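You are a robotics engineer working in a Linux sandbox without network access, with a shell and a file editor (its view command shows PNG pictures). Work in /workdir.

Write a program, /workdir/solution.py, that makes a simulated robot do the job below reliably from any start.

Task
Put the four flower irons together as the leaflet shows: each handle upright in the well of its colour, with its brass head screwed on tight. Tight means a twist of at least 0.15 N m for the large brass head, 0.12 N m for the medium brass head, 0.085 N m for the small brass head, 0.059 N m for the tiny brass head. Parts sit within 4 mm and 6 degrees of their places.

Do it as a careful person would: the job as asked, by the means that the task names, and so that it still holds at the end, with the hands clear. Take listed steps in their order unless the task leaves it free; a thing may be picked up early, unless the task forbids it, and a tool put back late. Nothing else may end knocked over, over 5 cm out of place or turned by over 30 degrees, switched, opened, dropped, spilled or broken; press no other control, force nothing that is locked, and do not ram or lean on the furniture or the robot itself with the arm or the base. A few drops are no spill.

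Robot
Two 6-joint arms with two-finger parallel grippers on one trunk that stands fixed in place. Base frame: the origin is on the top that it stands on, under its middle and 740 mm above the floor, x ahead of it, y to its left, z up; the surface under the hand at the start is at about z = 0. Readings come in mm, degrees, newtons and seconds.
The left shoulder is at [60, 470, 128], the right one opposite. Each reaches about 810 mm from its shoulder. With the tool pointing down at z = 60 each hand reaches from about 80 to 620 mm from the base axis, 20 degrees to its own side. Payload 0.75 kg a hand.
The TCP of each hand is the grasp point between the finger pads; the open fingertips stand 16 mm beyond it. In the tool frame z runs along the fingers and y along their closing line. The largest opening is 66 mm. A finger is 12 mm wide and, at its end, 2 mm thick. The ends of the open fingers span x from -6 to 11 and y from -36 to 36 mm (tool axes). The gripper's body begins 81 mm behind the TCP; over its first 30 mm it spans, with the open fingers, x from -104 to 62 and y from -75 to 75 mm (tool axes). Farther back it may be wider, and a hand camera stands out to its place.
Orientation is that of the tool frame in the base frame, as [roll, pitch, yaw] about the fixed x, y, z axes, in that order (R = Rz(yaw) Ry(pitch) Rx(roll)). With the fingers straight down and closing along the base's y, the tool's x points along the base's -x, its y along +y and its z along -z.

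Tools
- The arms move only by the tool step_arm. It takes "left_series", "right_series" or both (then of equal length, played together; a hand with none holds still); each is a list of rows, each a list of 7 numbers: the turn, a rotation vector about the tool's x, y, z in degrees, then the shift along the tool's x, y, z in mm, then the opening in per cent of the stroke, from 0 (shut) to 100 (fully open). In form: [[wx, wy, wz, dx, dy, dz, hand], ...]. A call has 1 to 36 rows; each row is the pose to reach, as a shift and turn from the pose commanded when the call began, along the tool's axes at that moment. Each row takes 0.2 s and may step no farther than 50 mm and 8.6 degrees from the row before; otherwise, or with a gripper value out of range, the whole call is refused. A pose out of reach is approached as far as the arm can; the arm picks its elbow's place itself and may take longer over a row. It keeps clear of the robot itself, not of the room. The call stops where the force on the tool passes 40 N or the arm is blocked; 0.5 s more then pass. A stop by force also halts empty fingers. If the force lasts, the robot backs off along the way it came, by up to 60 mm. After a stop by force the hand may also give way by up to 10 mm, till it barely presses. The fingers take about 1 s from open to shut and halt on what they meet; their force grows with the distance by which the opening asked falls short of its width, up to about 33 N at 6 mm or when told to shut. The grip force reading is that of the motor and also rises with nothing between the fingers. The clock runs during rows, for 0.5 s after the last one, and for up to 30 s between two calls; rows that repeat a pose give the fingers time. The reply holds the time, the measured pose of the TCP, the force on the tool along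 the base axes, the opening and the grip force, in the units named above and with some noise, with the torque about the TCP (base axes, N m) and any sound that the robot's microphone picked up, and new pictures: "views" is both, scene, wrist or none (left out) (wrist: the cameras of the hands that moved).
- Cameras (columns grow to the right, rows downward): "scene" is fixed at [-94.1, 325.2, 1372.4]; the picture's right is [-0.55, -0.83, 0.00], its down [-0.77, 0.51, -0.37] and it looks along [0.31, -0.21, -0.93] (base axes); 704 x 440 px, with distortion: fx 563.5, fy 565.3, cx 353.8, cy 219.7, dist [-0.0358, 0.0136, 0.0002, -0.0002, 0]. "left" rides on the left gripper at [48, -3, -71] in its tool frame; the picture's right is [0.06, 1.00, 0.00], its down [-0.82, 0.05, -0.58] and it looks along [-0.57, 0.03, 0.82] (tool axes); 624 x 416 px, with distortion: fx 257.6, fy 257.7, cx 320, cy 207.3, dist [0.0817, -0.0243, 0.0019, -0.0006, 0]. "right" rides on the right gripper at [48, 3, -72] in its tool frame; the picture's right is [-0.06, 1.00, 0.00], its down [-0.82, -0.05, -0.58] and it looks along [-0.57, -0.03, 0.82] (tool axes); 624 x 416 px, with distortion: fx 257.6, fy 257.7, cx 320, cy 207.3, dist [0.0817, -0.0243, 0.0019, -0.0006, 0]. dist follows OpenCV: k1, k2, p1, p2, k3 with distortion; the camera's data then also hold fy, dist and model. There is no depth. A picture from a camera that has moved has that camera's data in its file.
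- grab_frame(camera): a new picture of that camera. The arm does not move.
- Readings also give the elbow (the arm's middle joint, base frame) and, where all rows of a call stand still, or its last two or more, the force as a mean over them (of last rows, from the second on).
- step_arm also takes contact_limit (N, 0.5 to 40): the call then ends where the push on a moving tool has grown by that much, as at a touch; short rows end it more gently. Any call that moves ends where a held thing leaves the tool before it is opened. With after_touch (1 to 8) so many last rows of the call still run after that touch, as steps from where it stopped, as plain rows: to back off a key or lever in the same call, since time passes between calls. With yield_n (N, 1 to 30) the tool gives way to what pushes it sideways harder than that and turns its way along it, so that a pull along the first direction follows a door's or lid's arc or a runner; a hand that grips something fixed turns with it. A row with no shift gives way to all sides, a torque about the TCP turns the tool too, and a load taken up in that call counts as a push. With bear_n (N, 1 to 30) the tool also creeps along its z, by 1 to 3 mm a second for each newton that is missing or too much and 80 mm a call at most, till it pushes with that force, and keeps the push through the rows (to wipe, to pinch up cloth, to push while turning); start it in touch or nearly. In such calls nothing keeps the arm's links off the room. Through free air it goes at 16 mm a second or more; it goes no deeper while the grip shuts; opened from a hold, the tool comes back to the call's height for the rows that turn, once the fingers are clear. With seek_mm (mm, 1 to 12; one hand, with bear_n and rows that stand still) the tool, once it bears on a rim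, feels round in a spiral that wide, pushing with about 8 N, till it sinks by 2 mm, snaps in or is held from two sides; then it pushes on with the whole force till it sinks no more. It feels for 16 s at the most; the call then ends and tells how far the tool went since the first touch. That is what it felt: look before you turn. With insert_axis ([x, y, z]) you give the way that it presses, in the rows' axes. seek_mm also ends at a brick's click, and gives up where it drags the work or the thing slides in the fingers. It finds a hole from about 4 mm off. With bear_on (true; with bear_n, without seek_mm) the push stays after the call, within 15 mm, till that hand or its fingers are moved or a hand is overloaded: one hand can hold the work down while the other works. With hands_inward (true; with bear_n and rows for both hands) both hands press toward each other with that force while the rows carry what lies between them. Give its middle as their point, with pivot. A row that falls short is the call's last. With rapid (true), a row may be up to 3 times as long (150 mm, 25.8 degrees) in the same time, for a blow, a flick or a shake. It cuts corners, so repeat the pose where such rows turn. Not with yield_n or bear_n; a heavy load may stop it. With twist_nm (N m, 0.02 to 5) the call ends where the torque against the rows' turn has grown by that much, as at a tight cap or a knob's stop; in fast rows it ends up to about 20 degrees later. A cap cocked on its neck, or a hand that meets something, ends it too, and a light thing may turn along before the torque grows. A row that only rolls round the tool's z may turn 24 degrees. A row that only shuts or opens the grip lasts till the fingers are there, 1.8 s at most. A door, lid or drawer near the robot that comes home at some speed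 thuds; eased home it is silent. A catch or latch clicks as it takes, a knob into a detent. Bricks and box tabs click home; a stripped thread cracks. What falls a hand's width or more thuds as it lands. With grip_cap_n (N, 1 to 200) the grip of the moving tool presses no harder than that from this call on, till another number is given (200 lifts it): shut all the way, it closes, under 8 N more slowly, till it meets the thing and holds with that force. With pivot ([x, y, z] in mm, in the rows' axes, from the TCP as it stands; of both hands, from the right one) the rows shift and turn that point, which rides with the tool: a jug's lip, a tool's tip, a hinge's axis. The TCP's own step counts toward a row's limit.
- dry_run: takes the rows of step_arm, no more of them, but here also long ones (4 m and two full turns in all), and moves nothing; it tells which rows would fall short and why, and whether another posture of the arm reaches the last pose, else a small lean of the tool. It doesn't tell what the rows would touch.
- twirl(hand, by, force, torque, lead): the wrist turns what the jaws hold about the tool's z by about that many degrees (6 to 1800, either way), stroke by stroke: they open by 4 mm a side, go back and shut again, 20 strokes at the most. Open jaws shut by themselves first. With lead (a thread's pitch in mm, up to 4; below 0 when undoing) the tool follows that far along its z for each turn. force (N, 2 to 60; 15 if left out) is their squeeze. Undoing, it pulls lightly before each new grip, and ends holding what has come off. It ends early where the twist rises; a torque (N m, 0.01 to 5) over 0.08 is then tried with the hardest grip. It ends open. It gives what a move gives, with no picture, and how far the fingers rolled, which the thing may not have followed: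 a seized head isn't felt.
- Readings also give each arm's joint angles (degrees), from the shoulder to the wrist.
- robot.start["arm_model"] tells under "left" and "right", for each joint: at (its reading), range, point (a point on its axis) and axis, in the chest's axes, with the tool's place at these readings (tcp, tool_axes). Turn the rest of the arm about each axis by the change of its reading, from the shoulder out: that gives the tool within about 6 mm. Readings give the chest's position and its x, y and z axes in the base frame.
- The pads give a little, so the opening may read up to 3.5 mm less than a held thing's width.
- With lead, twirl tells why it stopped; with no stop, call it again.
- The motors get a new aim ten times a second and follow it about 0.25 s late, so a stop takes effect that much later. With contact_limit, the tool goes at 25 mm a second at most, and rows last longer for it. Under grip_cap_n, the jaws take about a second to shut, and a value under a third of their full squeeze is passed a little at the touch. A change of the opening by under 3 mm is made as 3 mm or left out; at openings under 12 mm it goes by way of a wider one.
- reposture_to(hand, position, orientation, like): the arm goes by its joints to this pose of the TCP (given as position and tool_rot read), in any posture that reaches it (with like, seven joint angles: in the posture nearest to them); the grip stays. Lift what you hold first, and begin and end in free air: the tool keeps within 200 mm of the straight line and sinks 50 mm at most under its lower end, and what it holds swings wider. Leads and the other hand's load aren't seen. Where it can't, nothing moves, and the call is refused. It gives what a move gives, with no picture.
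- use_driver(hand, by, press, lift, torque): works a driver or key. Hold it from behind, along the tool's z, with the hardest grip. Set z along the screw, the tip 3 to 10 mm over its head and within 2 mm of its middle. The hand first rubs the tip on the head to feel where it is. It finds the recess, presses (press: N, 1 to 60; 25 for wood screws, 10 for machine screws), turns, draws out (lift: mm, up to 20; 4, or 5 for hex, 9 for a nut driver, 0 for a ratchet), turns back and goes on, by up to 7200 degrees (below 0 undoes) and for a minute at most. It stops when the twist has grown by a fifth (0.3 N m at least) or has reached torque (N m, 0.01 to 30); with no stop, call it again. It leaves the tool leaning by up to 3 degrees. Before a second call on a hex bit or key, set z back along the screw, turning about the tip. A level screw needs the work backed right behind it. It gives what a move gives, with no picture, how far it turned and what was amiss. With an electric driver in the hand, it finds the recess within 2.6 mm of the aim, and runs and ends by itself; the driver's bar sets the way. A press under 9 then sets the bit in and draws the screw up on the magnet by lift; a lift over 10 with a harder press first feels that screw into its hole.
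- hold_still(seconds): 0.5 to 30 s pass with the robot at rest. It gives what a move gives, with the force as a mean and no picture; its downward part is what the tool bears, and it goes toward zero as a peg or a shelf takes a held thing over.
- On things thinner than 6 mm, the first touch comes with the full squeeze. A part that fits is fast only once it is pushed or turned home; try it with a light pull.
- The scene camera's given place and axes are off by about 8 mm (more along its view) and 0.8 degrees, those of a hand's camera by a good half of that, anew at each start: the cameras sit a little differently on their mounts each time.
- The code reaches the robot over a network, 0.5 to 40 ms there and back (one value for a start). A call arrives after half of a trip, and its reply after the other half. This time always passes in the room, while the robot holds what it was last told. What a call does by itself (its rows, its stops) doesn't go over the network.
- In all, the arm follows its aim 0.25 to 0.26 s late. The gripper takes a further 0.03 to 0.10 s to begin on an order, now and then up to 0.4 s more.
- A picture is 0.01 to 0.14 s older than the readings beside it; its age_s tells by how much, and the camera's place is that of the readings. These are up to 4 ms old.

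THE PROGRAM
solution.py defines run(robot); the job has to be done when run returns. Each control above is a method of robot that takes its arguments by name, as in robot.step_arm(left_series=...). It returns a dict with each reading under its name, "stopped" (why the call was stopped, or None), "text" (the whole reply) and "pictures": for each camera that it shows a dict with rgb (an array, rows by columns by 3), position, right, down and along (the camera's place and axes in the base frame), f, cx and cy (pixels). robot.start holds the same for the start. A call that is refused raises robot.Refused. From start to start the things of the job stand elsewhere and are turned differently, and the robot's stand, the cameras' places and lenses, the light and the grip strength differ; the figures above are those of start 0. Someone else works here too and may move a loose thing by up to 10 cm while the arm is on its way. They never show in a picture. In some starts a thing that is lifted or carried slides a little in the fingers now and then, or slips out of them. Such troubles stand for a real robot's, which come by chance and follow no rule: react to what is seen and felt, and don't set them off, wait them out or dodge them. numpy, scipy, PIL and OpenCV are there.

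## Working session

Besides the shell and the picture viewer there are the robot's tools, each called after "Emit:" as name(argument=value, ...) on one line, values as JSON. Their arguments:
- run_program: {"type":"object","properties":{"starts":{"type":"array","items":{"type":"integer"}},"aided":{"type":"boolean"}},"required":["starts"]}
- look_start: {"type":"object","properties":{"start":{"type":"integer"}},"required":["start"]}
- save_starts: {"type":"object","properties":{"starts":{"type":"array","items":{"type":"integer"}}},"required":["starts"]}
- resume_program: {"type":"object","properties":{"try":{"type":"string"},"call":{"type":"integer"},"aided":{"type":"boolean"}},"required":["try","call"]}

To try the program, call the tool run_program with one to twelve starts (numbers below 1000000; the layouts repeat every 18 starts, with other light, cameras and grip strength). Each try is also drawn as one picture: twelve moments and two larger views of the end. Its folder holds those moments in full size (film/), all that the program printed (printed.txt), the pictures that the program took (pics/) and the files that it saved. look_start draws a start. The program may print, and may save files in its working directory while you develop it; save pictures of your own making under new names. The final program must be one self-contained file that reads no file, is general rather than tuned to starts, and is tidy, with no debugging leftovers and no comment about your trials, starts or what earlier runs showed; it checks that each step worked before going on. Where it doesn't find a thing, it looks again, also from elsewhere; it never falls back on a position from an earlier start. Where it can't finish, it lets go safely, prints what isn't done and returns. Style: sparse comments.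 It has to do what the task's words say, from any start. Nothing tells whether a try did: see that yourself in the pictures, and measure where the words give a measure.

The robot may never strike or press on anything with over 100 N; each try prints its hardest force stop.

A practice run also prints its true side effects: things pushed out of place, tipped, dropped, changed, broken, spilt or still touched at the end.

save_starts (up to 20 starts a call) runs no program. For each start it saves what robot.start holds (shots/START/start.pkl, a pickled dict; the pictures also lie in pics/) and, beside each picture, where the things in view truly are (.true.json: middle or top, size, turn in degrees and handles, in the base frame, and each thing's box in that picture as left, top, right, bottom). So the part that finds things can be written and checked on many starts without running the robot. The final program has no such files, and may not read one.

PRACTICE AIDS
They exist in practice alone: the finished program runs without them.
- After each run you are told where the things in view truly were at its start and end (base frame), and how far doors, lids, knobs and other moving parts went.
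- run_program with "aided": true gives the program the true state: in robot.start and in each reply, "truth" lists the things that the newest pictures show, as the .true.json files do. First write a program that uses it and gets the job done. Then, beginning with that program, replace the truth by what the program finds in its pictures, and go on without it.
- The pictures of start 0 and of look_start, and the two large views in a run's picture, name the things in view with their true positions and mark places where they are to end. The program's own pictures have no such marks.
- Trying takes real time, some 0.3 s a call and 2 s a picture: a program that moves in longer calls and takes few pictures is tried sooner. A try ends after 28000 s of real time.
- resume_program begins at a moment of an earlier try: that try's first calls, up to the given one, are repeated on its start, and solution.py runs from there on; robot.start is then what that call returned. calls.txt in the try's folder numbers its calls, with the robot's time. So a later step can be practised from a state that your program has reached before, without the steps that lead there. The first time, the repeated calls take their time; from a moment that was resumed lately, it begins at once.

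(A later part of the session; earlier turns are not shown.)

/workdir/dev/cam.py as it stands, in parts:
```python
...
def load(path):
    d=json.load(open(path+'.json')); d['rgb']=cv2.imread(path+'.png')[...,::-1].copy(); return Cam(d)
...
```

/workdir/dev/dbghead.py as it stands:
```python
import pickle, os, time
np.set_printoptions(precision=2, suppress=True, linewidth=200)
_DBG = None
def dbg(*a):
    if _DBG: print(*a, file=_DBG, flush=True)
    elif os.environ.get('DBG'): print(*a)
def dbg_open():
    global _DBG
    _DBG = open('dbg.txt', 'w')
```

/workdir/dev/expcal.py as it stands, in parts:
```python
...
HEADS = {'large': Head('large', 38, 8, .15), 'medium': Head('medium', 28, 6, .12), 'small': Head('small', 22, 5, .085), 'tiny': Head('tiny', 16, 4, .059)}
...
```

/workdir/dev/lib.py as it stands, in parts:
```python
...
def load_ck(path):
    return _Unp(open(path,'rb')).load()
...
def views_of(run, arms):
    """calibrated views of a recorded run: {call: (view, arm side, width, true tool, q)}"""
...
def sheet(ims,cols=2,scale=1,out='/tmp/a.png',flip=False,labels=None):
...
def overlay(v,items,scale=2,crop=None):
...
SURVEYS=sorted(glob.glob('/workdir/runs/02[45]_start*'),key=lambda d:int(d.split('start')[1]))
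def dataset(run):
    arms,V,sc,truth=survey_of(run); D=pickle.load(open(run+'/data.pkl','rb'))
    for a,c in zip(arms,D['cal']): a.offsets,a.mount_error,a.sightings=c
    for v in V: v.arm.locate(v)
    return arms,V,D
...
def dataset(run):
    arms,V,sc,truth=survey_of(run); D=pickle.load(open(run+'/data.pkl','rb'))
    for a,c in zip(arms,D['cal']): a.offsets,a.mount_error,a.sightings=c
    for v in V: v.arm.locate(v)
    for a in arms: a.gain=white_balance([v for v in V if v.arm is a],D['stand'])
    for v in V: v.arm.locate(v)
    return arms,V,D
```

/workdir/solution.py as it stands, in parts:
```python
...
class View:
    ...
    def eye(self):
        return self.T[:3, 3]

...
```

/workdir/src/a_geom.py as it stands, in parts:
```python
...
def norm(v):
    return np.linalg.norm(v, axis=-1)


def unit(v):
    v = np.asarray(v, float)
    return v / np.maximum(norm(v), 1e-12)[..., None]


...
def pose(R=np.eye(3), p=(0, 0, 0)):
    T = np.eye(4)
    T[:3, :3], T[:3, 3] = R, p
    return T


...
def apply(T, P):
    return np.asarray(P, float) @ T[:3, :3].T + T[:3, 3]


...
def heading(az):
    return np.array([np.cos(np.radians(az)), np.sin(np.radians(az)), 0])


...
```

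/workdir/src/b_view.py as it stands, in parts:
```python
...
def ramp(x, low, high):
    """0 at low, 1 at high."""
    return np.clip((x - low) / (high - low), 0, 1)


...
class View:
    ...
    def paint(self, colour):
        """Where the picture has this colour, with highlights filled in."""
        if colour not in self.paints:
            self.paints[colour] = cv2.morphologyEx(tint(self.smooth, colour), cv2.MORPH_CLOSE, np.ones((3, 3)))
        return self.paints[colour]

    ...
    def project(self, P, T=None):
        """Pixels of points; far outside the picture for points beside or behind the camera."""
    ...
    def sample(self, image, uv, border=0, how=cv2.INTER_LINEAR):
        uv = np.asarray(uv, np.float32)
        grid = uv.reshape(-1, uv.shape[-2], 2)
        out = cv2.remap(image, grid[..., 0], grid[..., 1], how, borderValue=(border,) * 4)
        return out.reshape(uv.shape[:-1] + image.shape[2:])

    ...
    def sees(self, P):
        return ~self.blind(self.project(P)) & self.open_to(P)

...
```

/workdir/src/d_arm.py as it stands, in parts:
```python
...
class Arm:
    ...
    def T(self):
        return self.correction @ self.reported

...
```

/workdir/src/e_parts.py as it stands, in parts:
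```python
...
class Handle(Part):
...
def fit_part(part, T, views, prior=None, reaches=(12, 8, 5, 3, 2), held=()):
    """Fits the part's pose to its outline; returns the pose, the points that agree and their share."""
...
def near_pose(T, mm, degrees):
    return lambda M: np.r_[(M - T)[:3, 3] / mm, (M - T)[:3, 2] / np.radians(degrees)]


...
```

```bash
cd /workdir; export OMP_NUM_THREADS=1; cat > /tmp/t.py <<'EOF'
exec(open('/workdir/dev/lib.py').read())
import sys
ims=[];lab=[]
for r,name in ((1,'tiny'),(9,'tiny'),(16,'tiny'),(9,'small'),(15,'small'),(17,'small')):
    arms,V,D=dataset(SURVEYS[r]); T=D['parts'][name+'0']; c=T[:3,3]; print(r,name,c,T[:3,2],D['truth'][name+' brass head'])
    U=sorted([v for v in V if v.sees(c[None])[0]],key=lambda v:norm(v.eye-c))[:4]
    for k in range(4):
        if k<len(U):
            v=U[k]; uv=tuple(v.project(apply(T,[0,0,15.])).astype(float))
            ims+=[cv2.getRectSubPix(v.rgb,(70,70),uv),np.dstack([cv2.getRectSubPix(v.paint('brass').astype(np.float32)*255,(70,70),uv)]*3)]; lab+=['%d %s %d'%(r,name,norm(v.eye-c)),'']
        else: ims+=[np.zeros((70,70,3))]*2; lab+=['','']
sheet(ims,8,2.3,labels=lab)
EOF
python3 /tmp/t.py
```

```text
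1 tiny [ 358. -325.   74.] [ 0.  0. -1.] {'name': 'tiny brass head', 'centre': [358.0, -325.0, 45.0], 'size': [16.0, 16.0, 74.0], 'yaw': -90.0, 'tilt': 0, 'foot_top_z': [8.0, 82.0]}
9 tiny [ 300. -277.   74.] [ 0.  0. -1.] {'name': 'tiny brass head', 'centre': [300.0, -277.0, 45.0], 'size': [16.0, 16.0, 74.0], 'yaw': -90.0, 'tilt': 0, 'foot_top_z': [8.0, 82.0]}
16 tiny [ 308. -385.   74.] [ 0.  0. -1.] {'name': 'tiny brass head', 'centre': [308.0, -385.0, 45.0], 'size': [16.0, 16.0, 74.0], 'yaw': -89.0, 'tilt': 0, 'foot_top_z': [8.0, 82.0]}
9 small [ 119.82 -307.33   11.53] [-0.51 -0.85 -0.12] {'name': 'small brass head', 'centre': [105.0, -332.0, 8.0], 'size': [22.0, 22.0, 80.0], 'yaw': -121.0, 'tilt': 83, 'foot_top_z': [-8.0, 23.0]}
15 small [ 286.62 -120.87   11.53] [-0.44  0.89 -0.12] {'name': 'small brass head', 'centre': [274.0, -95.0, 8.0], 'size': [22.0, 22.0, 80.0], 'yaw': -154.0, 'tilt': 83, 'foot_top_z': [-11.0, 26.0]}
17 small [312.15 -74.6   69.86] [ 0.48  0.19 -0.86] {'name': 'small brass head', 'centre': [326.0, -69.0, 45.0], 'size': [22.0, 22.0, 80.0], 'yaw': -158.0, 'tilt': 31, 'foot_top_z': [3.0, 87.0]}
```

View /tmp/a.png

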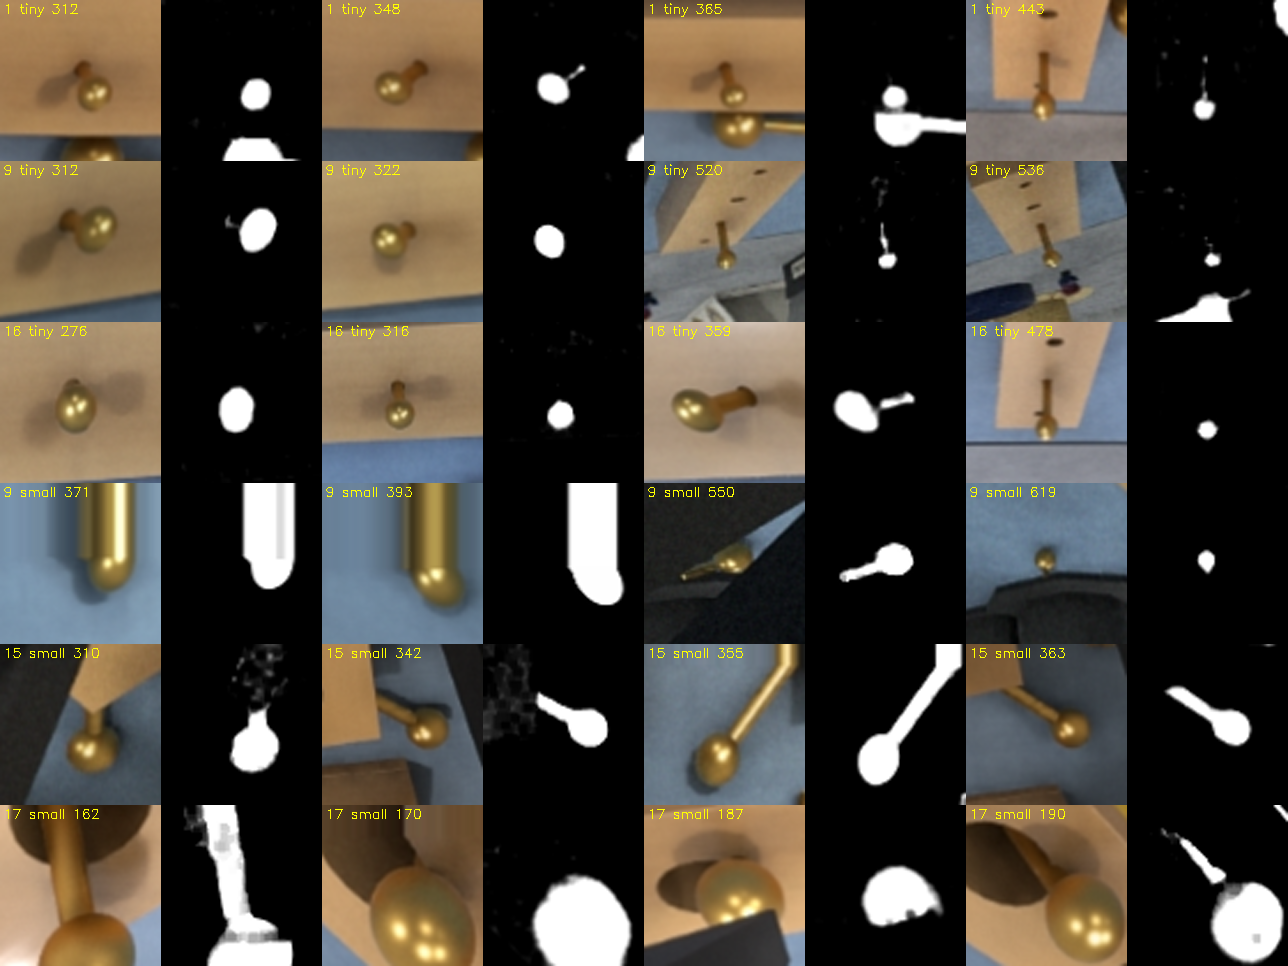

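```bash
cd /workdir; export OMP_NUM_THREADS=1; ls runs/017_start0 runs/019_start0 runs/010_start0 | head -50; cat > dev/pairs.py <<'EOF'
exec(open('/workdir/dev/lib.py').read())
def old(arms):
    for a in arms: a.gain=np.ones(3); a.part=a.hold=None
    return arms
def pairs(run):
    (arms,stand,hold,g,top),n,_=load_ck('/workdir/runs/017_start0/ck_over_63.pkl'); old(arms)
    V=views_of(run,arms); ks=sorted(k for k in V if hasattr(V[k],'arm'))
    P=[(V[a],V[b]) for a,b in zip(ks,ks[1:]) if b==a+1 and V[a].side=='left' and V[b].side=='right']
    return arms,stand,hold,g,top,P
EOF
cat > /tmp/t.py <<'EOF'
exec(open('/workdir/dev/pairs.py').read())
arms,stand,hold,g,top,P=pairs('/workdir/runs/019_start0'); print(len(P))
ims=[]
for l,r in P[0:24:8]:
    ims+=[l.rgb,r.rgb]
sheet(ims,2,1)
EOF
python3 /tmp/t.py
```

```text
runs/010_start0:
calls.txt
ck_over_108.pkl
dbg.txt
film
film.png
pics
printed.txt
rec.pkl
solution.py

runs/017_start0:
calls.txt
ck_over_63.pkl
dbg.txt
film
film.png
pics
printed.txt
rec.pkl
solution.py

runs/019_start0:
calls.txt
dbg.txt
film
film.png
pics
printed.txt
rec.pkl
solution.py
0Traceback (most recent call last):
  File "/tmp/t.py", line 6, in <module>
    sheet(ims,2,1)
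    ~~~~~^^^^^^^^^
  File "<string>", line 33, in sheet
ValueError: max() iterable argument is empty
```

View /tmp/a.png

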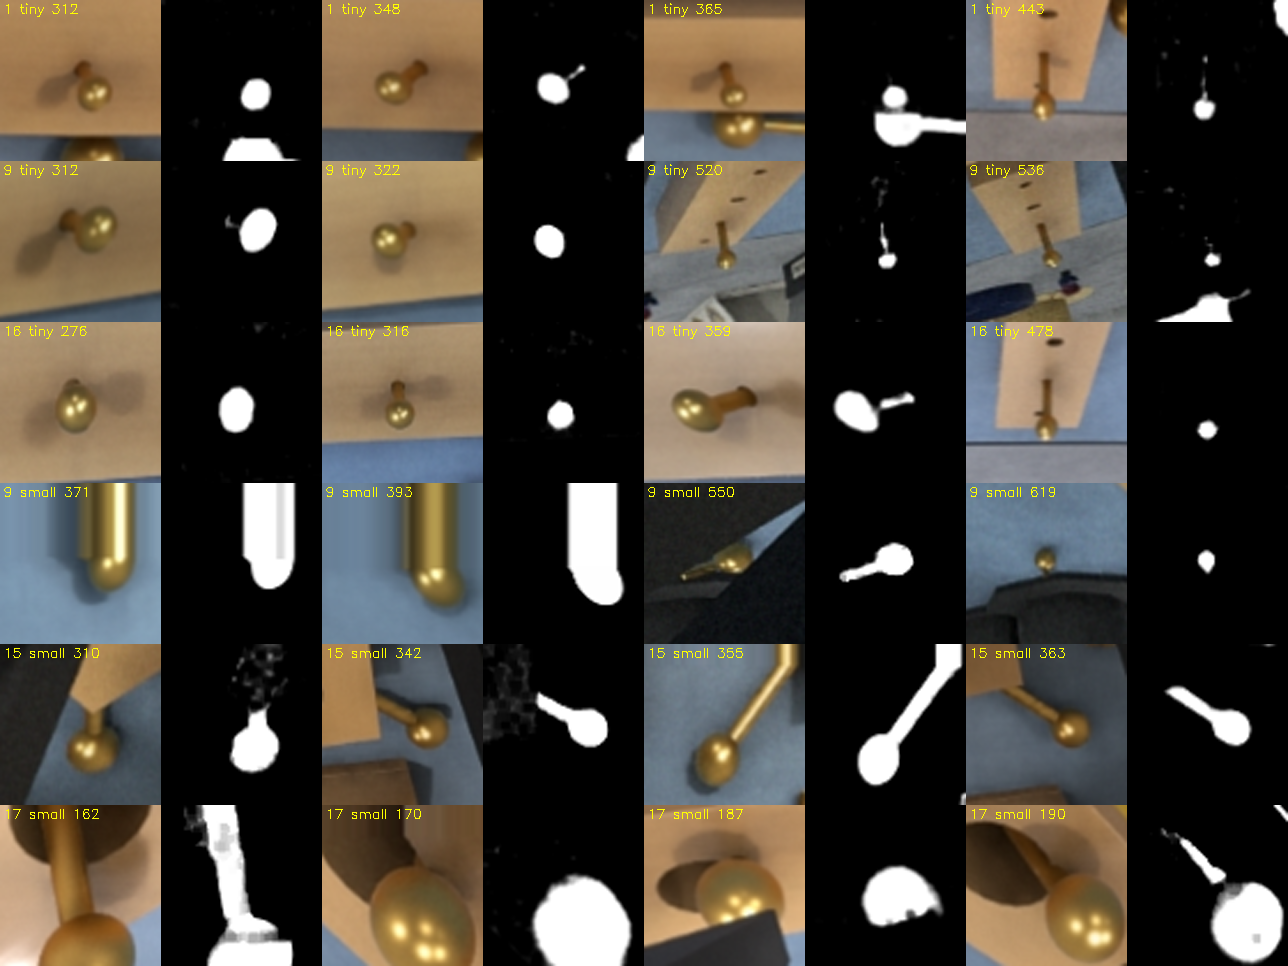

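```bash
cd /workdir; export OMP_NUM_THREADS=1; for r in 017 018 019 020 021 022; do echo $r $(ls -d runs/${r}_*) $(grep -c "picture.*left" runs/${r}_*/dbg.txt) $(grep -c "picture.*right" runs/${r}_*/dbg.txt); done; grep picture runs/019_start0/dbg.txt | head -12;  grep picture runs/017_start0/dbg.txt | tail -5
```

```text
017 runs/017_start0 4 7
018 runs/018_start0 0 0
019 runs/019_start0 28 28
020 runs/020_start0 0 0
021 runs/021_start0 0 30
022 runs/022_start0 0 16
   [call 64 picture {'camera': 'right'}]
   [call 65 picture {'camera': 'left'}]
   [call 67 picture {'camera': 'right'}]
   [call 68 picture {'camera': 'left'}]
   [call 70 picture {'camera': 'right'}]
   [call 71 picture {'camera': 'left'}]
   [call 73 picture {'camera': 'right'}]
   [call 74 picture {'camera': 'left'}]
   [call 76 picture {'camera': 'right'}]
   [call 77 picture {'camera': 'left'}]
   [call 79 picture {'camera': 'right'}]
   [call 80 picture {'camera': 'left'}]
   [call 57 picture {'camera': 'right'}]
   [call 59 picture {'camera': 'left'}]
   [call 60 picture {'camera': 'right'}]
   [call 62 picture {'camera': 'left'}]
   [call 63 picture {'camera': 'right'}]
```

```bash
cd /workdir; export OMP_NUM_THREADS=1; sed -i "s/P=\[(V\[a\],V\[b\]) for a,b in zip(ks,ks\[1:\]) if b==a+1 and V\[a\].side=='left' and V\[b\].side=='right'\]/P=[(V[b],V[a]) for a,b in zip(ks,ks[1:]) if b==a+1 and V[b].side=='left' and V[a].side=='right']/" dev/pairs.py; sed -i 's/P\[0:24:8\]/P[1:24:12]/' /tmp/t.py; python3 /tmp/t.py
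```

```text
28
```

View /tmp/a.png

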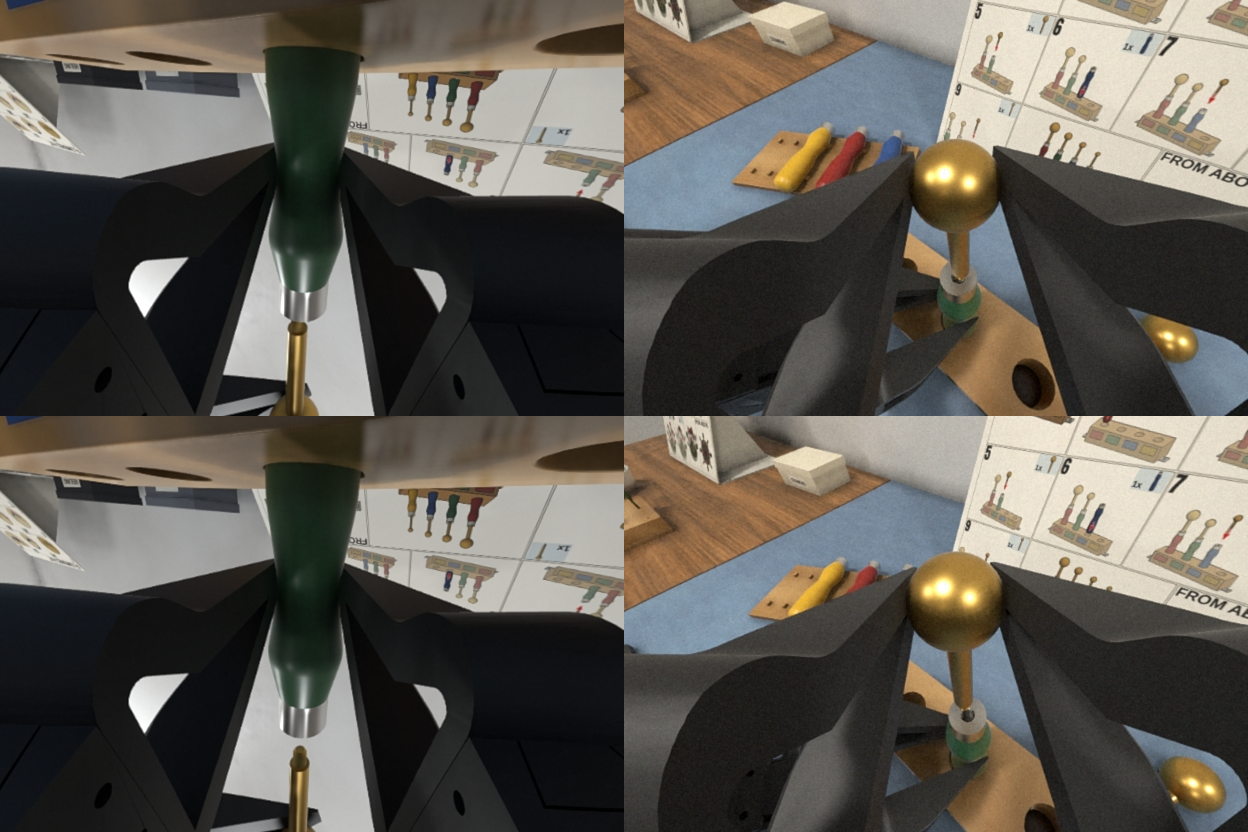

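```bash
cd /workdir; export OMP_NUM_THREADS=1; cat > /tmp/t.py <<'EOF'
exec(open('/workdir/dev/pairs.py').read())
arms,stand,hold,g,top,P=pairs('/workdir/runs/019_start0')
h=HEADS['medium']; H=Handle('green'); ims=[]; E=[]
for a in arms: 
    pass
def across(v,p):
    r=unit(p-v.eye); return np.eye(3)-np.outer(r,r)
for n,(l,r) in enumerate(P):
    t={**l.truth,**r.truth}; a,b=t['medium brass head'],t['green iron handle']
    ax=heading(a['yaw'])*np.sin(np.radians(a['tilt']))-Z*np.cos(np.radians(a['tilt']))
    dt=np.array(a['centre'])+43.5*ax-np.array(b['centre'])-66*Z
    Th=r.tool@g; TH=pose(p=top-132*Z); A=np.eye(3)/16; B=A@(apply(Th,h.length*Z)-top); out=[]
    for v in (r,l):
        M,n1,s1=fit_part(h,Th,[v],near_pose(Th,3,6),(16,10,6,3,2),held=[v])
        N,n2,s2=fit_part(H,TH,[v],near_pose(TH,3,1.5),(16,10,6,3,2),held=[v])
        d=apply(M,h.length*Z)-apply(N,132*Z); W=across(v,top)/.16; A+=W; B+=W@d; out+=[d.round(1),n1,n2]
        if v is r: Th=M
        if n in(1,6,13,20): ims.append(overlay(v,[(h,M),(H,N)],3,(320,620)))
    d=np.linalg.solve(A,B); E.append(d-dt); print(n,'true',dt.round(1),a['tilt'],'est',d.round(1),'err',(d-dt).round(1),*out)
print(np.mean(E,0),np.std(E,0)); sheet(ims,4)
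EOF
python3 /tmp/t.py
```

```text
0 true [-4.7  0.6 16.5] 1 est [-4.7  1.1 18.4] err [-0.   0.5  1.9] [-3.6  2.5 15.4] 57 46 [-3.  -0.7 20.2] 32 24
1 true [-1.7 -2.4  5.5] 1 est [-0.5 -2.2  4.6] err [ 1.2  0.2 -0.9] [ 0.2 -1.2  3. ] 65 51 [-1.2 -2.6  3.8] 36 23
2 true [-0.7 -1.4  2.5] 1 est [ 1.  -1.1 -2.9] err [ 1.7  0.3 -5.5] [ 0.7 -0.2 -0.4] 63 47 [ 8.1 -7.   4.4] 34 24
3 true [ 1.7  1.2 -0.5] 2 est [ 3.3  1.8 -7. ] err [ 1.6  0.6 -6.5] [ 2.5  2.3 -2.1] 62 42 [ 9.7 -3.8 -0.2] 39 26
4 true [0.4 3.4 4.6] 4 est [-0.1  3.2  9.8] err [-0.5 -0.2  5.1] [1.1 4.2 4.9] 58 28 [-2.6  4.6  7.3] 37 23
5 true [ 2.1  0.8 14.6] 3 est [ 2.2  0.2 14.6] err [ 0.2 -0.6  0. ] [ 3.   1.2 11.4] 65 30 [ 4.3 -1.6 16.9] 39 28
6 true [ 3.7  0.2 12.5] 2 est [ 2.7  0.2 14.3] err [-1.   0.   1.8] [ 3.4  1.1 11.4] 65 27 [ 2.8 -0.2 14.5] 41 27
7 true [ 2.4 -1.4 -0.5] 1 est [ 4.5 -1.3 -7. ] err [ 2.2  0.1 -6.5] [ 3.7 -1.  -2.1] 61 42 [11.5 -7.3  0.3] 35 27
8 true [  8.7 -10.8  17.5] 2 est [  8.5 -12.   23.7] err [-0.2 -1.2  6.2] [  9.9 -10.3  15.3] 67 31 [ 2.4 -7.8 17.6] 41 25
9 true [-0.3  1.2 11.5] 2 est [-0.1  0.3 12.3] err [ 0.2 -1.   0.8] [0.7 1.3 9.6] 64 31 [-0.1 -0.4 12.4] 42 24
10 true [0.7 3.2 6.5] 2 est [ 0.   2.4 10.1] err [-0.7 -0.8  3.6] [1.1 3.  5.4] 62 32 [-0.9  3.1  9.3] 37 25
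11 true [-2.6  1.6 -0.5] 1 est [-1.6  1.  -5. ] err [ 1.  -0.6 -4.5] [-1.8  2.  -3.1] 60 42 [ 2.  -2.9 -1.2] 32 23
12 true [ 4.7 -3.8 19.5] 2 est [ 5.7 -4.1 21. ] err [ 1.  -0.4  1.5] [ 6.3 -3.2 18.4] 68 34 [ 4.4 -3.8 19.9] 41 24
13 true [-1.7  0.6 14.5] 1 est [-2.   0.7 15.1] err [-0.3  0.1  0.6] [-0.9  2.  11.6] 61 47 [-0.4 -0.9 17. ] 37 25
14 true [-4.7 -0.4  6.5] 1 est [-4.4 -0.5  8.1] err [ 0.3 -0.1  1.6] [-2.9  1.   3.8] 60 43 [-4.5 -1.   8.1] 37 24
15 true [-8.3 -4.8 -0.5] 2 est [-7.7 -4.3  4.5] err [0.6 0.5 4.9] [-4.4 -2.2 -5.2] 66 44 [-13.8   0.2  -1.6] 38 26
16 true [ 1.3 -9.4 17.5] 1 est [ 2.7 -9.2 19.1] err [1.3 0.2 1.6] [ 4.2 -7.  13.6] 65 44 [-0.6 -7.8 15.8] 37 27
17 true [-0.7 -5.4 11.5] 1 est [ 0.7 -4.5 14.5] err [1.4 0.9 3. ] [ 2.2 -2.9  9.2] 66 38 [-2.5 -2.8 11.3] 37 23
18 true [ 0.3 -2.4  4.5] 1 est [ 1.8 -1.5  3.9] err [ 1.4  0.9 -0.7] [ 2.6 -0.3  1.7] 67 43 [ 2.  -2.3  4.2] 32 25
19 true [-5.5 -5.8 -0.2] 7 est [ 4.3  1.7 -5.9] err [ 9.8  7.6 -5.7] [ 4.   2.5 -4.2] 62 41 [ 9.9 -3.1 -0.2] 36 24
20 true [  6.5 -12.7  21.8] 7 est [14.3 -8.1 28.1] err [7.8 4.6 6.2] [16.4 -5.  18.4] 66 39 [ 7.8 -4.3 21.5] 35 23
21 true [3.5 2.3 8.8] 7 est [11.6  9.3 10.7] err [8.2 7.1 1.9] [12.7 10.5  6.9] 62 40 [11.8  8.8 11. ] 52 24
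22 true [3.5 3.3 8.8] 7 est [12.5 10.1 10.6] err [9.  6.8 1.8] [13.6 11.2  6.7] 54 41 [12.9  9.5 11.2] 52 24
23 true [  5.5   6.1 -57.8] 10 est [ 23.3  14.5 -62.4] err [17.8  8.3 -4.6] [ 20.2   6.6 -59.4] 30 19 [ 29.9  15.7 -53.2] 19 18
24 true [  5.9   8.7 -25.7] 11 est [ 21.2  21.5 -27.8] err [15.3 12.8 -2.1] [ 21.2  21.6 -27.7] 56 37 [ 24.1  19.5 -24.7] 42 26
25 true [-5.8 -1.7 10.5] 12 est [ 8.9 10.2 11.7] err [14.6 11.8  1.2] [10.7 12.1  6.6] 53 40 [ 8.7  9.8 11.6] 51 24
26 true [-5.8 -3.7  6.5] 12 est [8.4 8.3 7.7] err [14.1 11.9  1.2] [10.3 10.3  2.2] 61 39 [9.4 7.3 8.9] 51 26
27 true [-11.5  -6.8  -6.6] 21 est [13.3 11.1 -5.5] err [24.8 17.9  1.1] [ 15.6  13.5 -10.3] 51 43 [14.4 10.  -4.3] 52 19
[4.74 3.15 0.32] [6.75 5.13 3.61]
```

View /tmp/a.png

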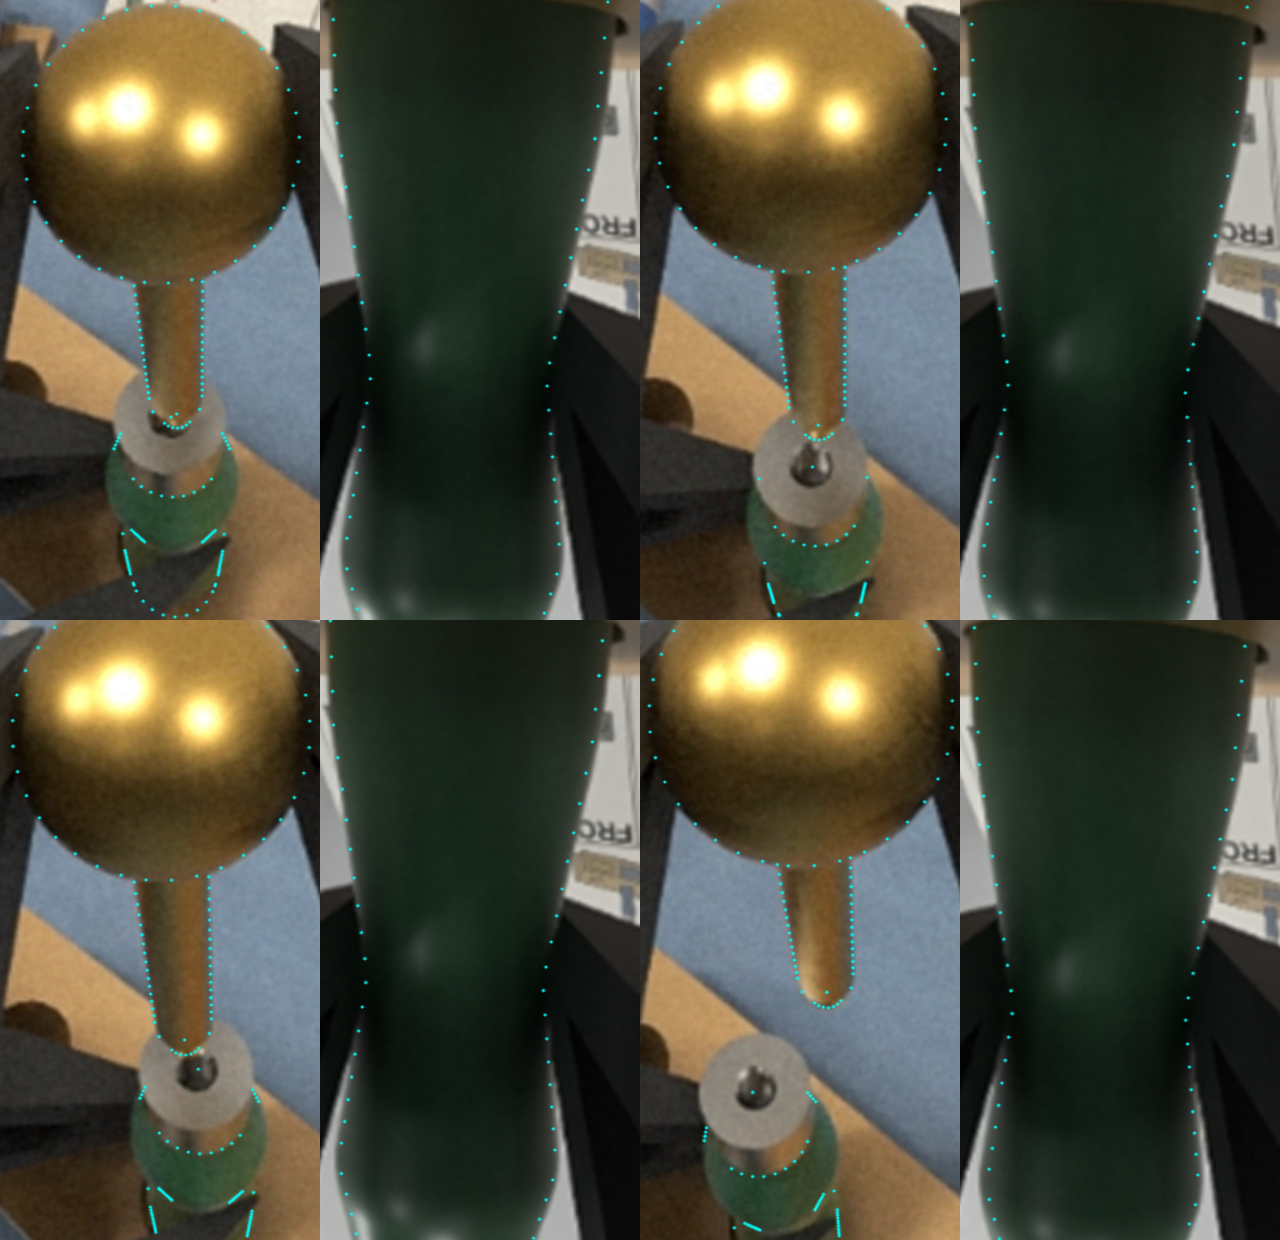

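```bash
cd /workdir; export OMP_NUM_THREADS=1; cat >> src/e_parts.py <<'EOF'

def find_bore(view, guess, radius, span=7.):
    """The middle of the ferrule's top in the level plane through guess, or None."""
    res = 0.25
    ticks = np.arange(-span - 12, span + 12.1, res)
    uv = view.project(guess + np.stack(np.meshgrid(ticks, ticks, [0], indexing='ij'), -1)[:, :, 0])
    plan = np.log(np.maximum(view.sample(view.smooth, uv, how=cv2.INTER_CUBIC), 0) + 20)
    shifts = np.stack(np.meshgrid(*[np.arange(48, len(ticks) - 48)] * 2, indexing='ij'), -1).reshape(-1, 1, 2)
    around = np.array([heading(a)[:2] for a in range(0, 360, 10)])

    def ring(r):
        return view.sample(plan, (shifts + around * r / res)[..., ::-1])

    rim = Handle.FERRULE_RADIUS
    inside, face = ring(rim - 0.8), ring(radius + 1.2)
    tone = np.median(np.concatenate([inside, face], 1), 1)[:, None]
    plain = [ramp(norm(colours - tone), 0.3, 0.1) for colours in (inside, face)]
    score = (plain[0] * np.tanh(norm(ring(rim + 0.8) - inside) / 0.4)
             + 0.5 * plain[1] * np.tanh(norm(ring(radius - 0.6) - face) / 0.6)).mean(1)
    score *= ramp(np.ptp(tone[:, 0], axis=1), 0.45, 0.3)
    best = score > 0.95 * score.max()
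    find_bore.score = score.max()  #DBG
    return guess + np.r_[ticks[shifts[best, 0]].mean(0), 0] if score.max() > 0.4 else None
EOF
cat > /tmp/t.py <<'EOF'
exec(open('/workdir/dev/pairs.py').read())
arms,stand,hold,g,top,P=pairs('/workdir/runs/019_start0')
h=HEADS['medium']; H=Handle('green'); ims=[]; E=[]
for n,(l,r) in enumerate(P[:23]):
    t={**l.truth,**r.truth}; a,b=t['medium brass head'],t['green iron handle']
    ax=heading(a['yaw'])*np.sin(np.radians(a['tilt']))-Z*np.cos(np.radians(a['tilt']))
    dt=np.array(a['centre'])+43.5*ax-np.array(b['centre'])-66*Z
    Th=r.tool@g; TH=pose(p=top-132*Z)
    M,n1,s1=fit_part(h,Th,[r],near_pose(Th,3,6),(16,10,6,3,2),held=[r]); tip=apply(M,h.length*Z)
    t0=time.time(); bore=find_bore(r,top,h.stud+.3); t1=time.time()-t0
    M2,n2,s2=fit_part(h,M,[l],near_pose(M,3,2),(16,10,6,3,2),held=[l])
    N,n3,s3=fit_part(H,TH,[l],near_pose(TH,3,1.5),(16,10,6,3,2),held=[l])
    ray=unit(bore-r.eye); side=unit(np.cross(Z,top-l.eye))
    A=np.r_[(np.eye(3)-np.outer(ray,ray))/.4,side[None]/.5,np.eye(3)/5]
    B=np.r_[A[:3]@(tip-bore),A[3]@(apply(M2,h.length*Z)-apply(N,132*Z)),A[4:]@(tip-bore)]
    d=np.linalg.lstsq(A,B,rcond=None)[0]; E.append(d-dt); print(n,'true',dt.round(1),a['tilt'],'est',d.round(1),'err',(d-dt).round(1),'bore',(bore-top).round(1),round(find_bore.score,2),n1,n2,n3,'%.2f'%t1)
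    im=cv2.resize(r.rgb,None,fx=4,fy=4,interpolation=cv2.INTER_CUBIC)
    for p in r.project(np.r_[[bore+9.6*heading(a) for a in range(0,360,20)],[bore,tip]]): cv2.circle(im,tuple(np.round(((p+.5)*4-.5)*8).astype(int)),10,(0,255,255),-1,cv2.LINE_AA,3)
    ims.append(cv2.getRectSubPix(im,(200,200),tuple(r.project(bore)*4)))
print(np.mean(E[:19],0),np.std(E[:19],0)); sheet(ims[:18],6,labels=range(30))
EOF
python3 /tmp/t.py
```

```text
0 true [-4.7  0.6 16.5] 1 est [-4.9  0.7 22.4] err [-0.2  0.1  5.8] bore [ 1.2 -1.5  0. ] 0.85 57 33 24 0.03
1 true [-1.7 -2.4  5.5] 1 est [-0.  -3.2  8. ] err [ 1.6 -0.8  2.5] bore [ 0.2 -0.2  0. ] 0.51 65 35 23 0.03
2 true [-0.7 -1.4  2.5] 1 est [ 0.6 -2.4  4.7] err [ 1.2 -1.   2.2] bore [ 0.5 -0.1  0. ] 0.46 63 34 24 0.03Traceback (most recent call last):
  File "/tmp/t.py", line 13, in <module>
    ray=unit(bore-r.eye); side=unit(np.cross(Z,top-l.eye))
             ~~~~^~~~~~
TypeError: unsupported operand type(s) for -: 'NoneType' and 'float'
```

View /tmp/a.png

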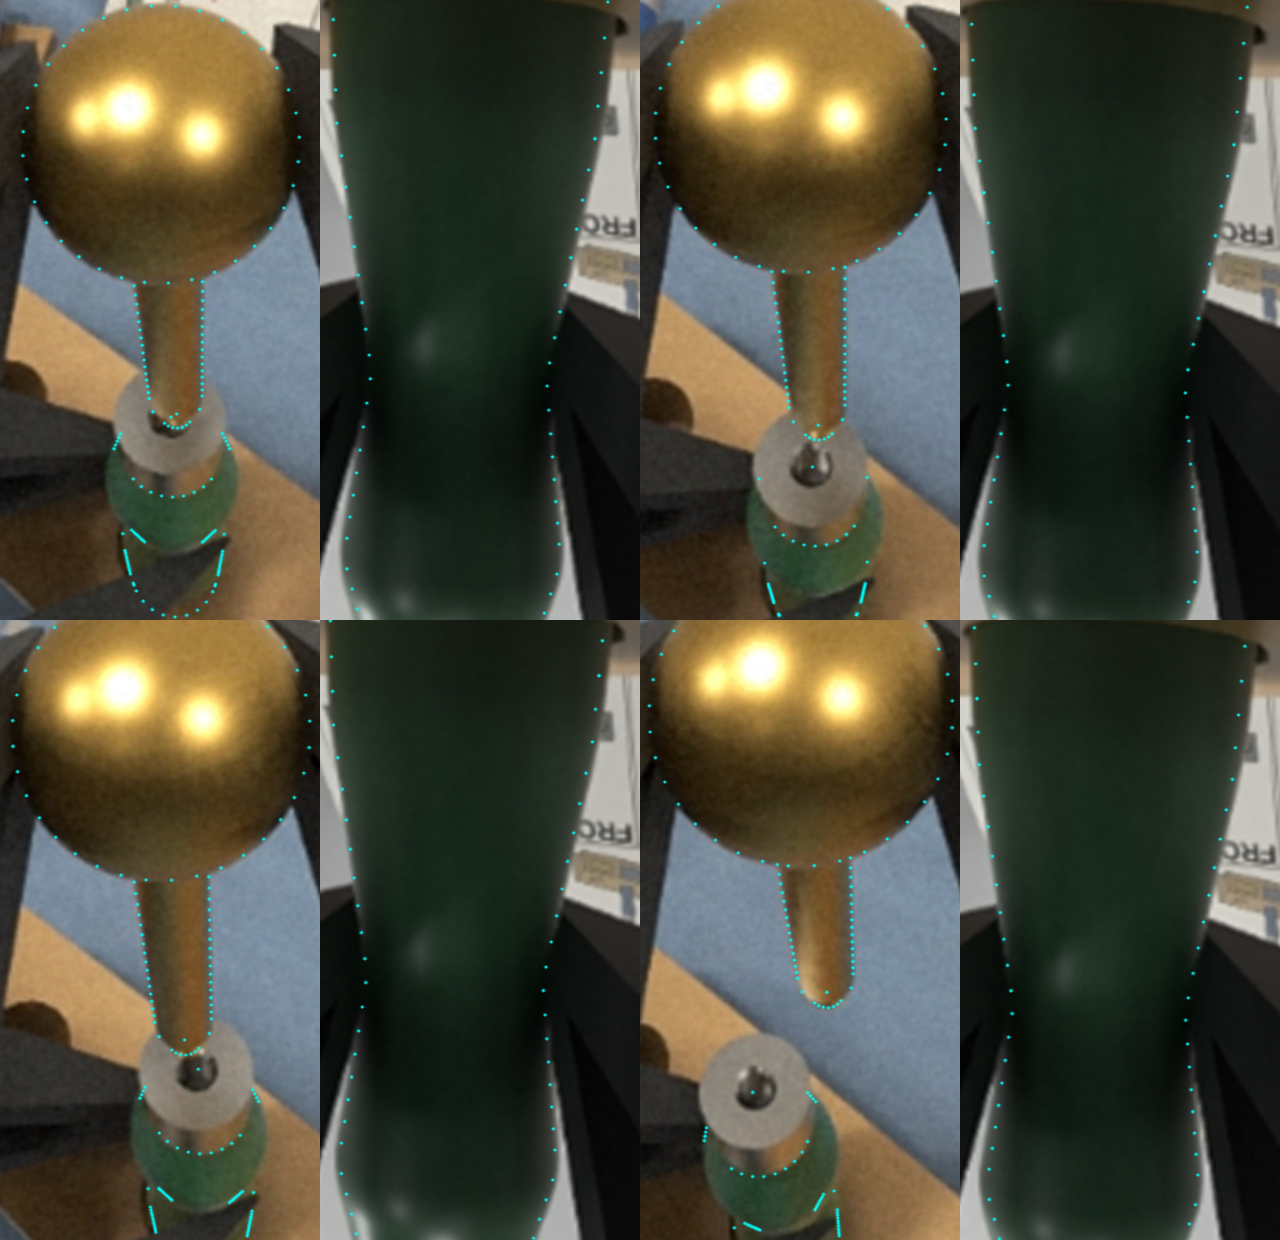

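```bash
cd /workdir; export OMP_NUM_THREADS=1; sed -i 's/if score.max() > 0.4 else None/if score.max() > 0.15 else None/' src/e_parts.py; python3 /tmp/t.py
```

```text
0 true [-4.7  0.6 16.5] 1 est [-4.9  0.7 22.4] err [-0.2  0.1  5.8] bore [ 1.2 -1.5  0. ] 0.85 57 33 24 0.04
1 true [-1.7 -2.4  5.5] 1 est [-0.  -3.2  8. ] err [ 1.6 -0.8  2.5] bore [ 0.2 -0.2  0. ] 0.51 65 35 23 0.04
2 true [-0.7 -1.4  2.5] 1 est [ 0.6 -2.4  4.7] err [ 1.2 -1.   2.2] bore [ 0.5 -0.1  0. ] 0.46 63 34 24 0.04
3 true [ 1.7  1.2 -0.5] 2 est [2.5 0.2 1.3] err [ 0.8 -1.   1.8] bore [ 0.4 -0.1  0. ] 0.36 62 35 26 0.04
4 true [0.4 3.4 4.6] 4 est [0.6 2.9 8.9] err [ 0.2 -0.5  4.3] bore [ 0.8 -1.1  0. ] 0.45 58 38 23 0.03
5 true [ 2.1  0.8 14.6] 3 est [ 2.1 -0.  17.3] err [ 0.  -0.8  2.8] bore [ 1.1 -1.1  0. ] 0.69 65 38 28 0.03
6 true [ 3.7  0.2 12.5] 2 est [ 3.1 -0.2 14.7] err [-0.6 -0.4  2.2] bore [ 0.9 -0.9  0. ] 0.67 65 42 27 0.04
7 true [ 2.4 -1.4 -0.5] 1 est [ 3.1 -2.6  2. ] err [ 0.7 -1.2  2.5] bore [0.2 0.1 0. ] 0.46 61 29 27 0.04
8 true [  8.7 -10.8  17.5] 2 est [  8.9 -11.6  20.3] err [ 0.2 -0.8  2.8] bore [ 1.2 -1.2  0. ] 1.06 67 40 25 0.04
9 true [-0.3  1.2 11.5] 2 est [-0.5  0.  15.1] err [-0.2 -1.2  3.6] bore [ 1.  -1.5  0. ] 0.62 64 42 24 0.03
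10 true [0.7 3.2 6.5] 2 est [0.8 2.2 9.3] err [ 0.1 -1.   2.7] bore [ 0.5 -1.1  0. ] 0.52 62 35 25 0.03
11 true [-2.6  1.6 -0.5] 1 est [-2.3 -0.   2.7] err [ 0.3 -1.6  3.2] bore [-0.2 -0.5  0. ] 0.3 60 36 23 0.03
12 true [ 4.7 -3.8 19.5] 2 est [ 5.7 -4.5 22.7] err [ 1.  -0.7  3.2] bore [ 1.  -0.8  0. ] 0.98 68 41 24 0.03
13 true [-1.7  0.6 14.5] 1 est [-2.3  0.4 18.5] err [-0.6 -0.2  4. ] bore [ 1.  -1.2  0. ] 0.77 61 35 25 0.03
14 true [-4.7 -0.4  6.5] 1 est [-3.8 -1.3  9.8] err [ 0.9 -0.9  3.3] bore [ 0.2 -0.4  0. ] 0.42 60 37 24 0.03
15 true [-8.3 -4.8 -0.5] 2 est [-6.5 -3.7 14.3] err [ 1.8  1.1 14.8] bore [-3.6 -5.1  0. ] 0.21 66 36 26 0.03
16 true [ 1.3 -9.4 17.5] 1 est [ 2.1 -9.2 22.2] err [0.7 0.1 4.7] bore [ 0.9 -1.2  0. ] 0.89 65 38 27 0.03
17 true [-0.7 -5.4 11.5] 1 est [ 0.7 -4.6 15.3] err [1.3 0.8 3.8] bore [ 0.9 -1.   0. ] 0.8 66 36 23 0.03
18 true [ 0.3 -2.4  4.5] 1 est [ 1.9 -2.1  6.6] err [1.5 0.3 2.1] bore [ 0.2 -0.1  0. ] 0.45 67 35 25 0.03
19 true [-5.5 -5.8 -0.2] 7 est [ 2.7 -0.   1.6] err [8.2 5.8 1.8] bore [ 0.4 -0.2  0. ] 0.38 62 35 24 0.03
20 true [  6.5 -12.7  21.8] 7 est [13.9 -7.5 26.5] err [7.4 5.2 4.6] bore [ 1.  -1.1  0. ] 1.06 66 37 23 0.03
21 true [3.5 2.3 8.8] 7 est [11.6  9.  11.8] err [8.2 6.7 2.9] bore [ 1.1 -0.9  0. ] 0.67 62 52 24 0.03
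22 true [3.5 3.3 8.8] 7 est [12.2 10.  11.3] err [8.8 6.7 2.5] bore [ 1.1 -0.9  0. ] 0.66 54 52 24 0.03
[ 0.57 -0.51  3.8 ] [0.72 0.69 2.77]
```

View /tmp/a.png

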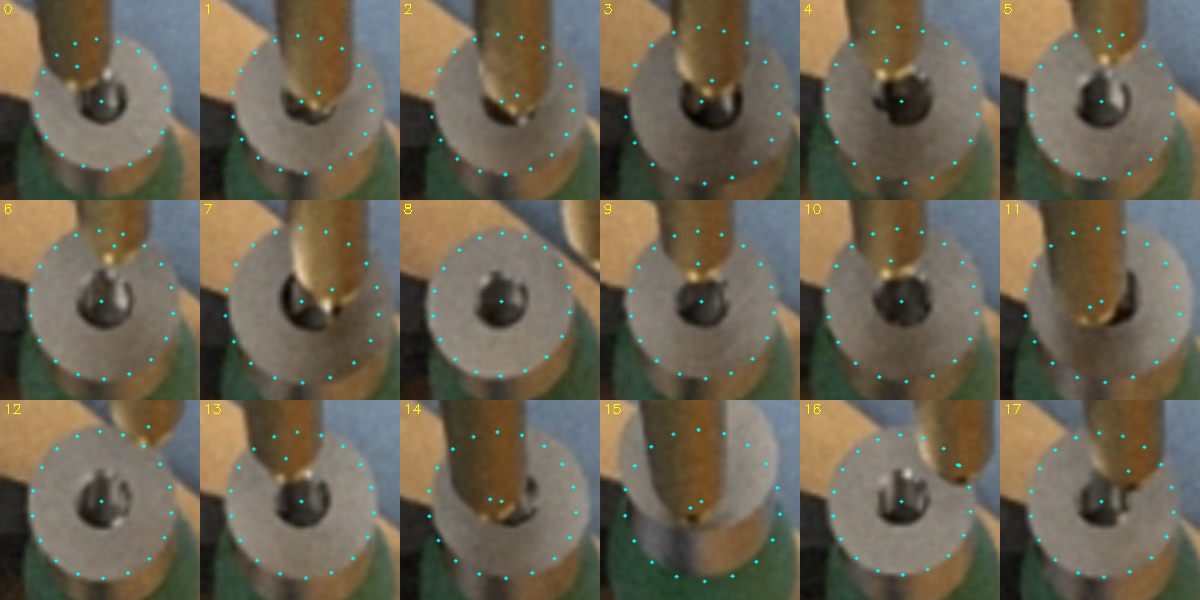

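```bash
cd /workdir; export OMP_NUM_THREADS=1; cat > /tmp/t2.py <<'EOF'
import json,glob,numpy as np
for s in range(18):
    fs=glob.glob('/workdir/shots/%d/**/*.true.json'%s,recursive=True); T={}
    for f in fs:
        d=json.load(open(f)); d=d if isinstance(d,list) else d.get('things',d)
        for t in d: T[t['name']]=t
    if s==0: print({k:v.get('size') for k,v in T.items()})
    print(s,' '.join('%s(%d,%d)'%(k[:5],*v['centre'][:2]) for k,v in T.items() if 'iron' not in k))
EOF
python3 /tmp/t2.py; ls shots shots/0
```

```text
{'red iron handle': [28.0, 28.0, 132.0], 'green iron handle': [28.0, 28.0, 132.0], 'blue iron handle': [28.0, 28.0, 132.0], 'yellow iron handle': [28.0, 28.0, 132.0], 'large brass head': [38.0, 38.0, 96.0], 'medium brass head': [28.0, 28.0, 86.0], 'small brass head': [22.0, 22.0, 80.0], 'tiny brass head': [16.0, 16.0, 74.0], 'drilled block': [240.0, 70.0, 42.0], 'leaflet': [420.0, 193.0, 265.0], 'handle rest': [250.0, 120.0, 13.0]}
0 large(412,-74) mediu(416,-367) small(407,-187) tiny (237,-330) drill(242,-300) leafl(627,37) handl(398,347)
1 large(427,-277) mediu(259,-232) small(404,-12) tiny (358,-325) drill(358,-295) handl(245,324) leafl(604,-52)
2 large(392,-46) mediu(357,-310) small(234,-10) tiny (198,-333) leafl(564,-44) handl(262,258) drill(191,-303)
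3 large(96,-295) mediu(493,-351) small(202,-9) tiny (327,-379) handl(373,251) leafl(587,-30) drill(325,-349)
4 large(252,-434) mediu(420,-273) small(392,-430) tiny (292,-254) drill(283,-225) leafl(598,121) handl(240,298)
5 large(366,-159) mediu(521,-330) small(303,-287) tiny (189,-302) leafl(545,75) drill(172,-278) handl(250,284)
6 large(331,-358) mediu(479,-161) small(386,120) tiny (223,-275) drill(217,-245) leafl(551,141) handl(296,396)
7 large(320,-18) mediu(54,-300) small(173,-68) tiny (331,-351) leafl(537,-30) handl(338,267) drill(317,-324)
8 large(370,-36) mediu(352,-148) small(450,-411) tiny (254,-350) leafl(552,45) handl(284,287) drill(237,-325)
9 large(369,113) mediu(444,-293) small(105,-332) tiny (300,-277) grey (598,-380) drill(300,-247) black(578,-698) handl(327,408) leafl(499,36)
10 large(447,-467) mediu(465,-367) small(271,-375) tiny (358,-325) drill(358,-295) leafl(539,-45) handl(323,377) grey (648,-430)
11 large(482,-260) mediu(331,-137) small(182,-335) tiny (358,-325) drill(358,-295) leafl(625,85) handl(311,351)
12 large(157,-141) mediu(312,-305) small(429,41) tiny (426,-238) handl(320,369) drill(426,-208) leafl(610,7)
13 large(264,-103) mediu(264,-433) small(203,-200) tiny (446,-397) handl(284,315) leafl(587,-4) drill(435,-369)
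14 large(340,-58) mediu(235,-175) small(464,-451) tiny (231,-403) leafl(548,66) handl(278,335) drill(215,-378)
15 large(391,-268) mediu(356,-69) small(275,-95) tiny (239,-302) drill(241,-272) leafl(529,43) handl(302,383)
16 large(224,-37) mediu(408,-297) small(197,-163) tiny (308,-385) handl(295,278) leafl(577,71) drill(308,-355)
17 large(280,-341) small(326,-69) drill(435,-253) handl(349,361) leafl(637,20)
shots:
0
1
10
11
12
13
14
15
16
17
2
3
4
5
6
7
8
9

shots/0:
pics
start.pkl
```

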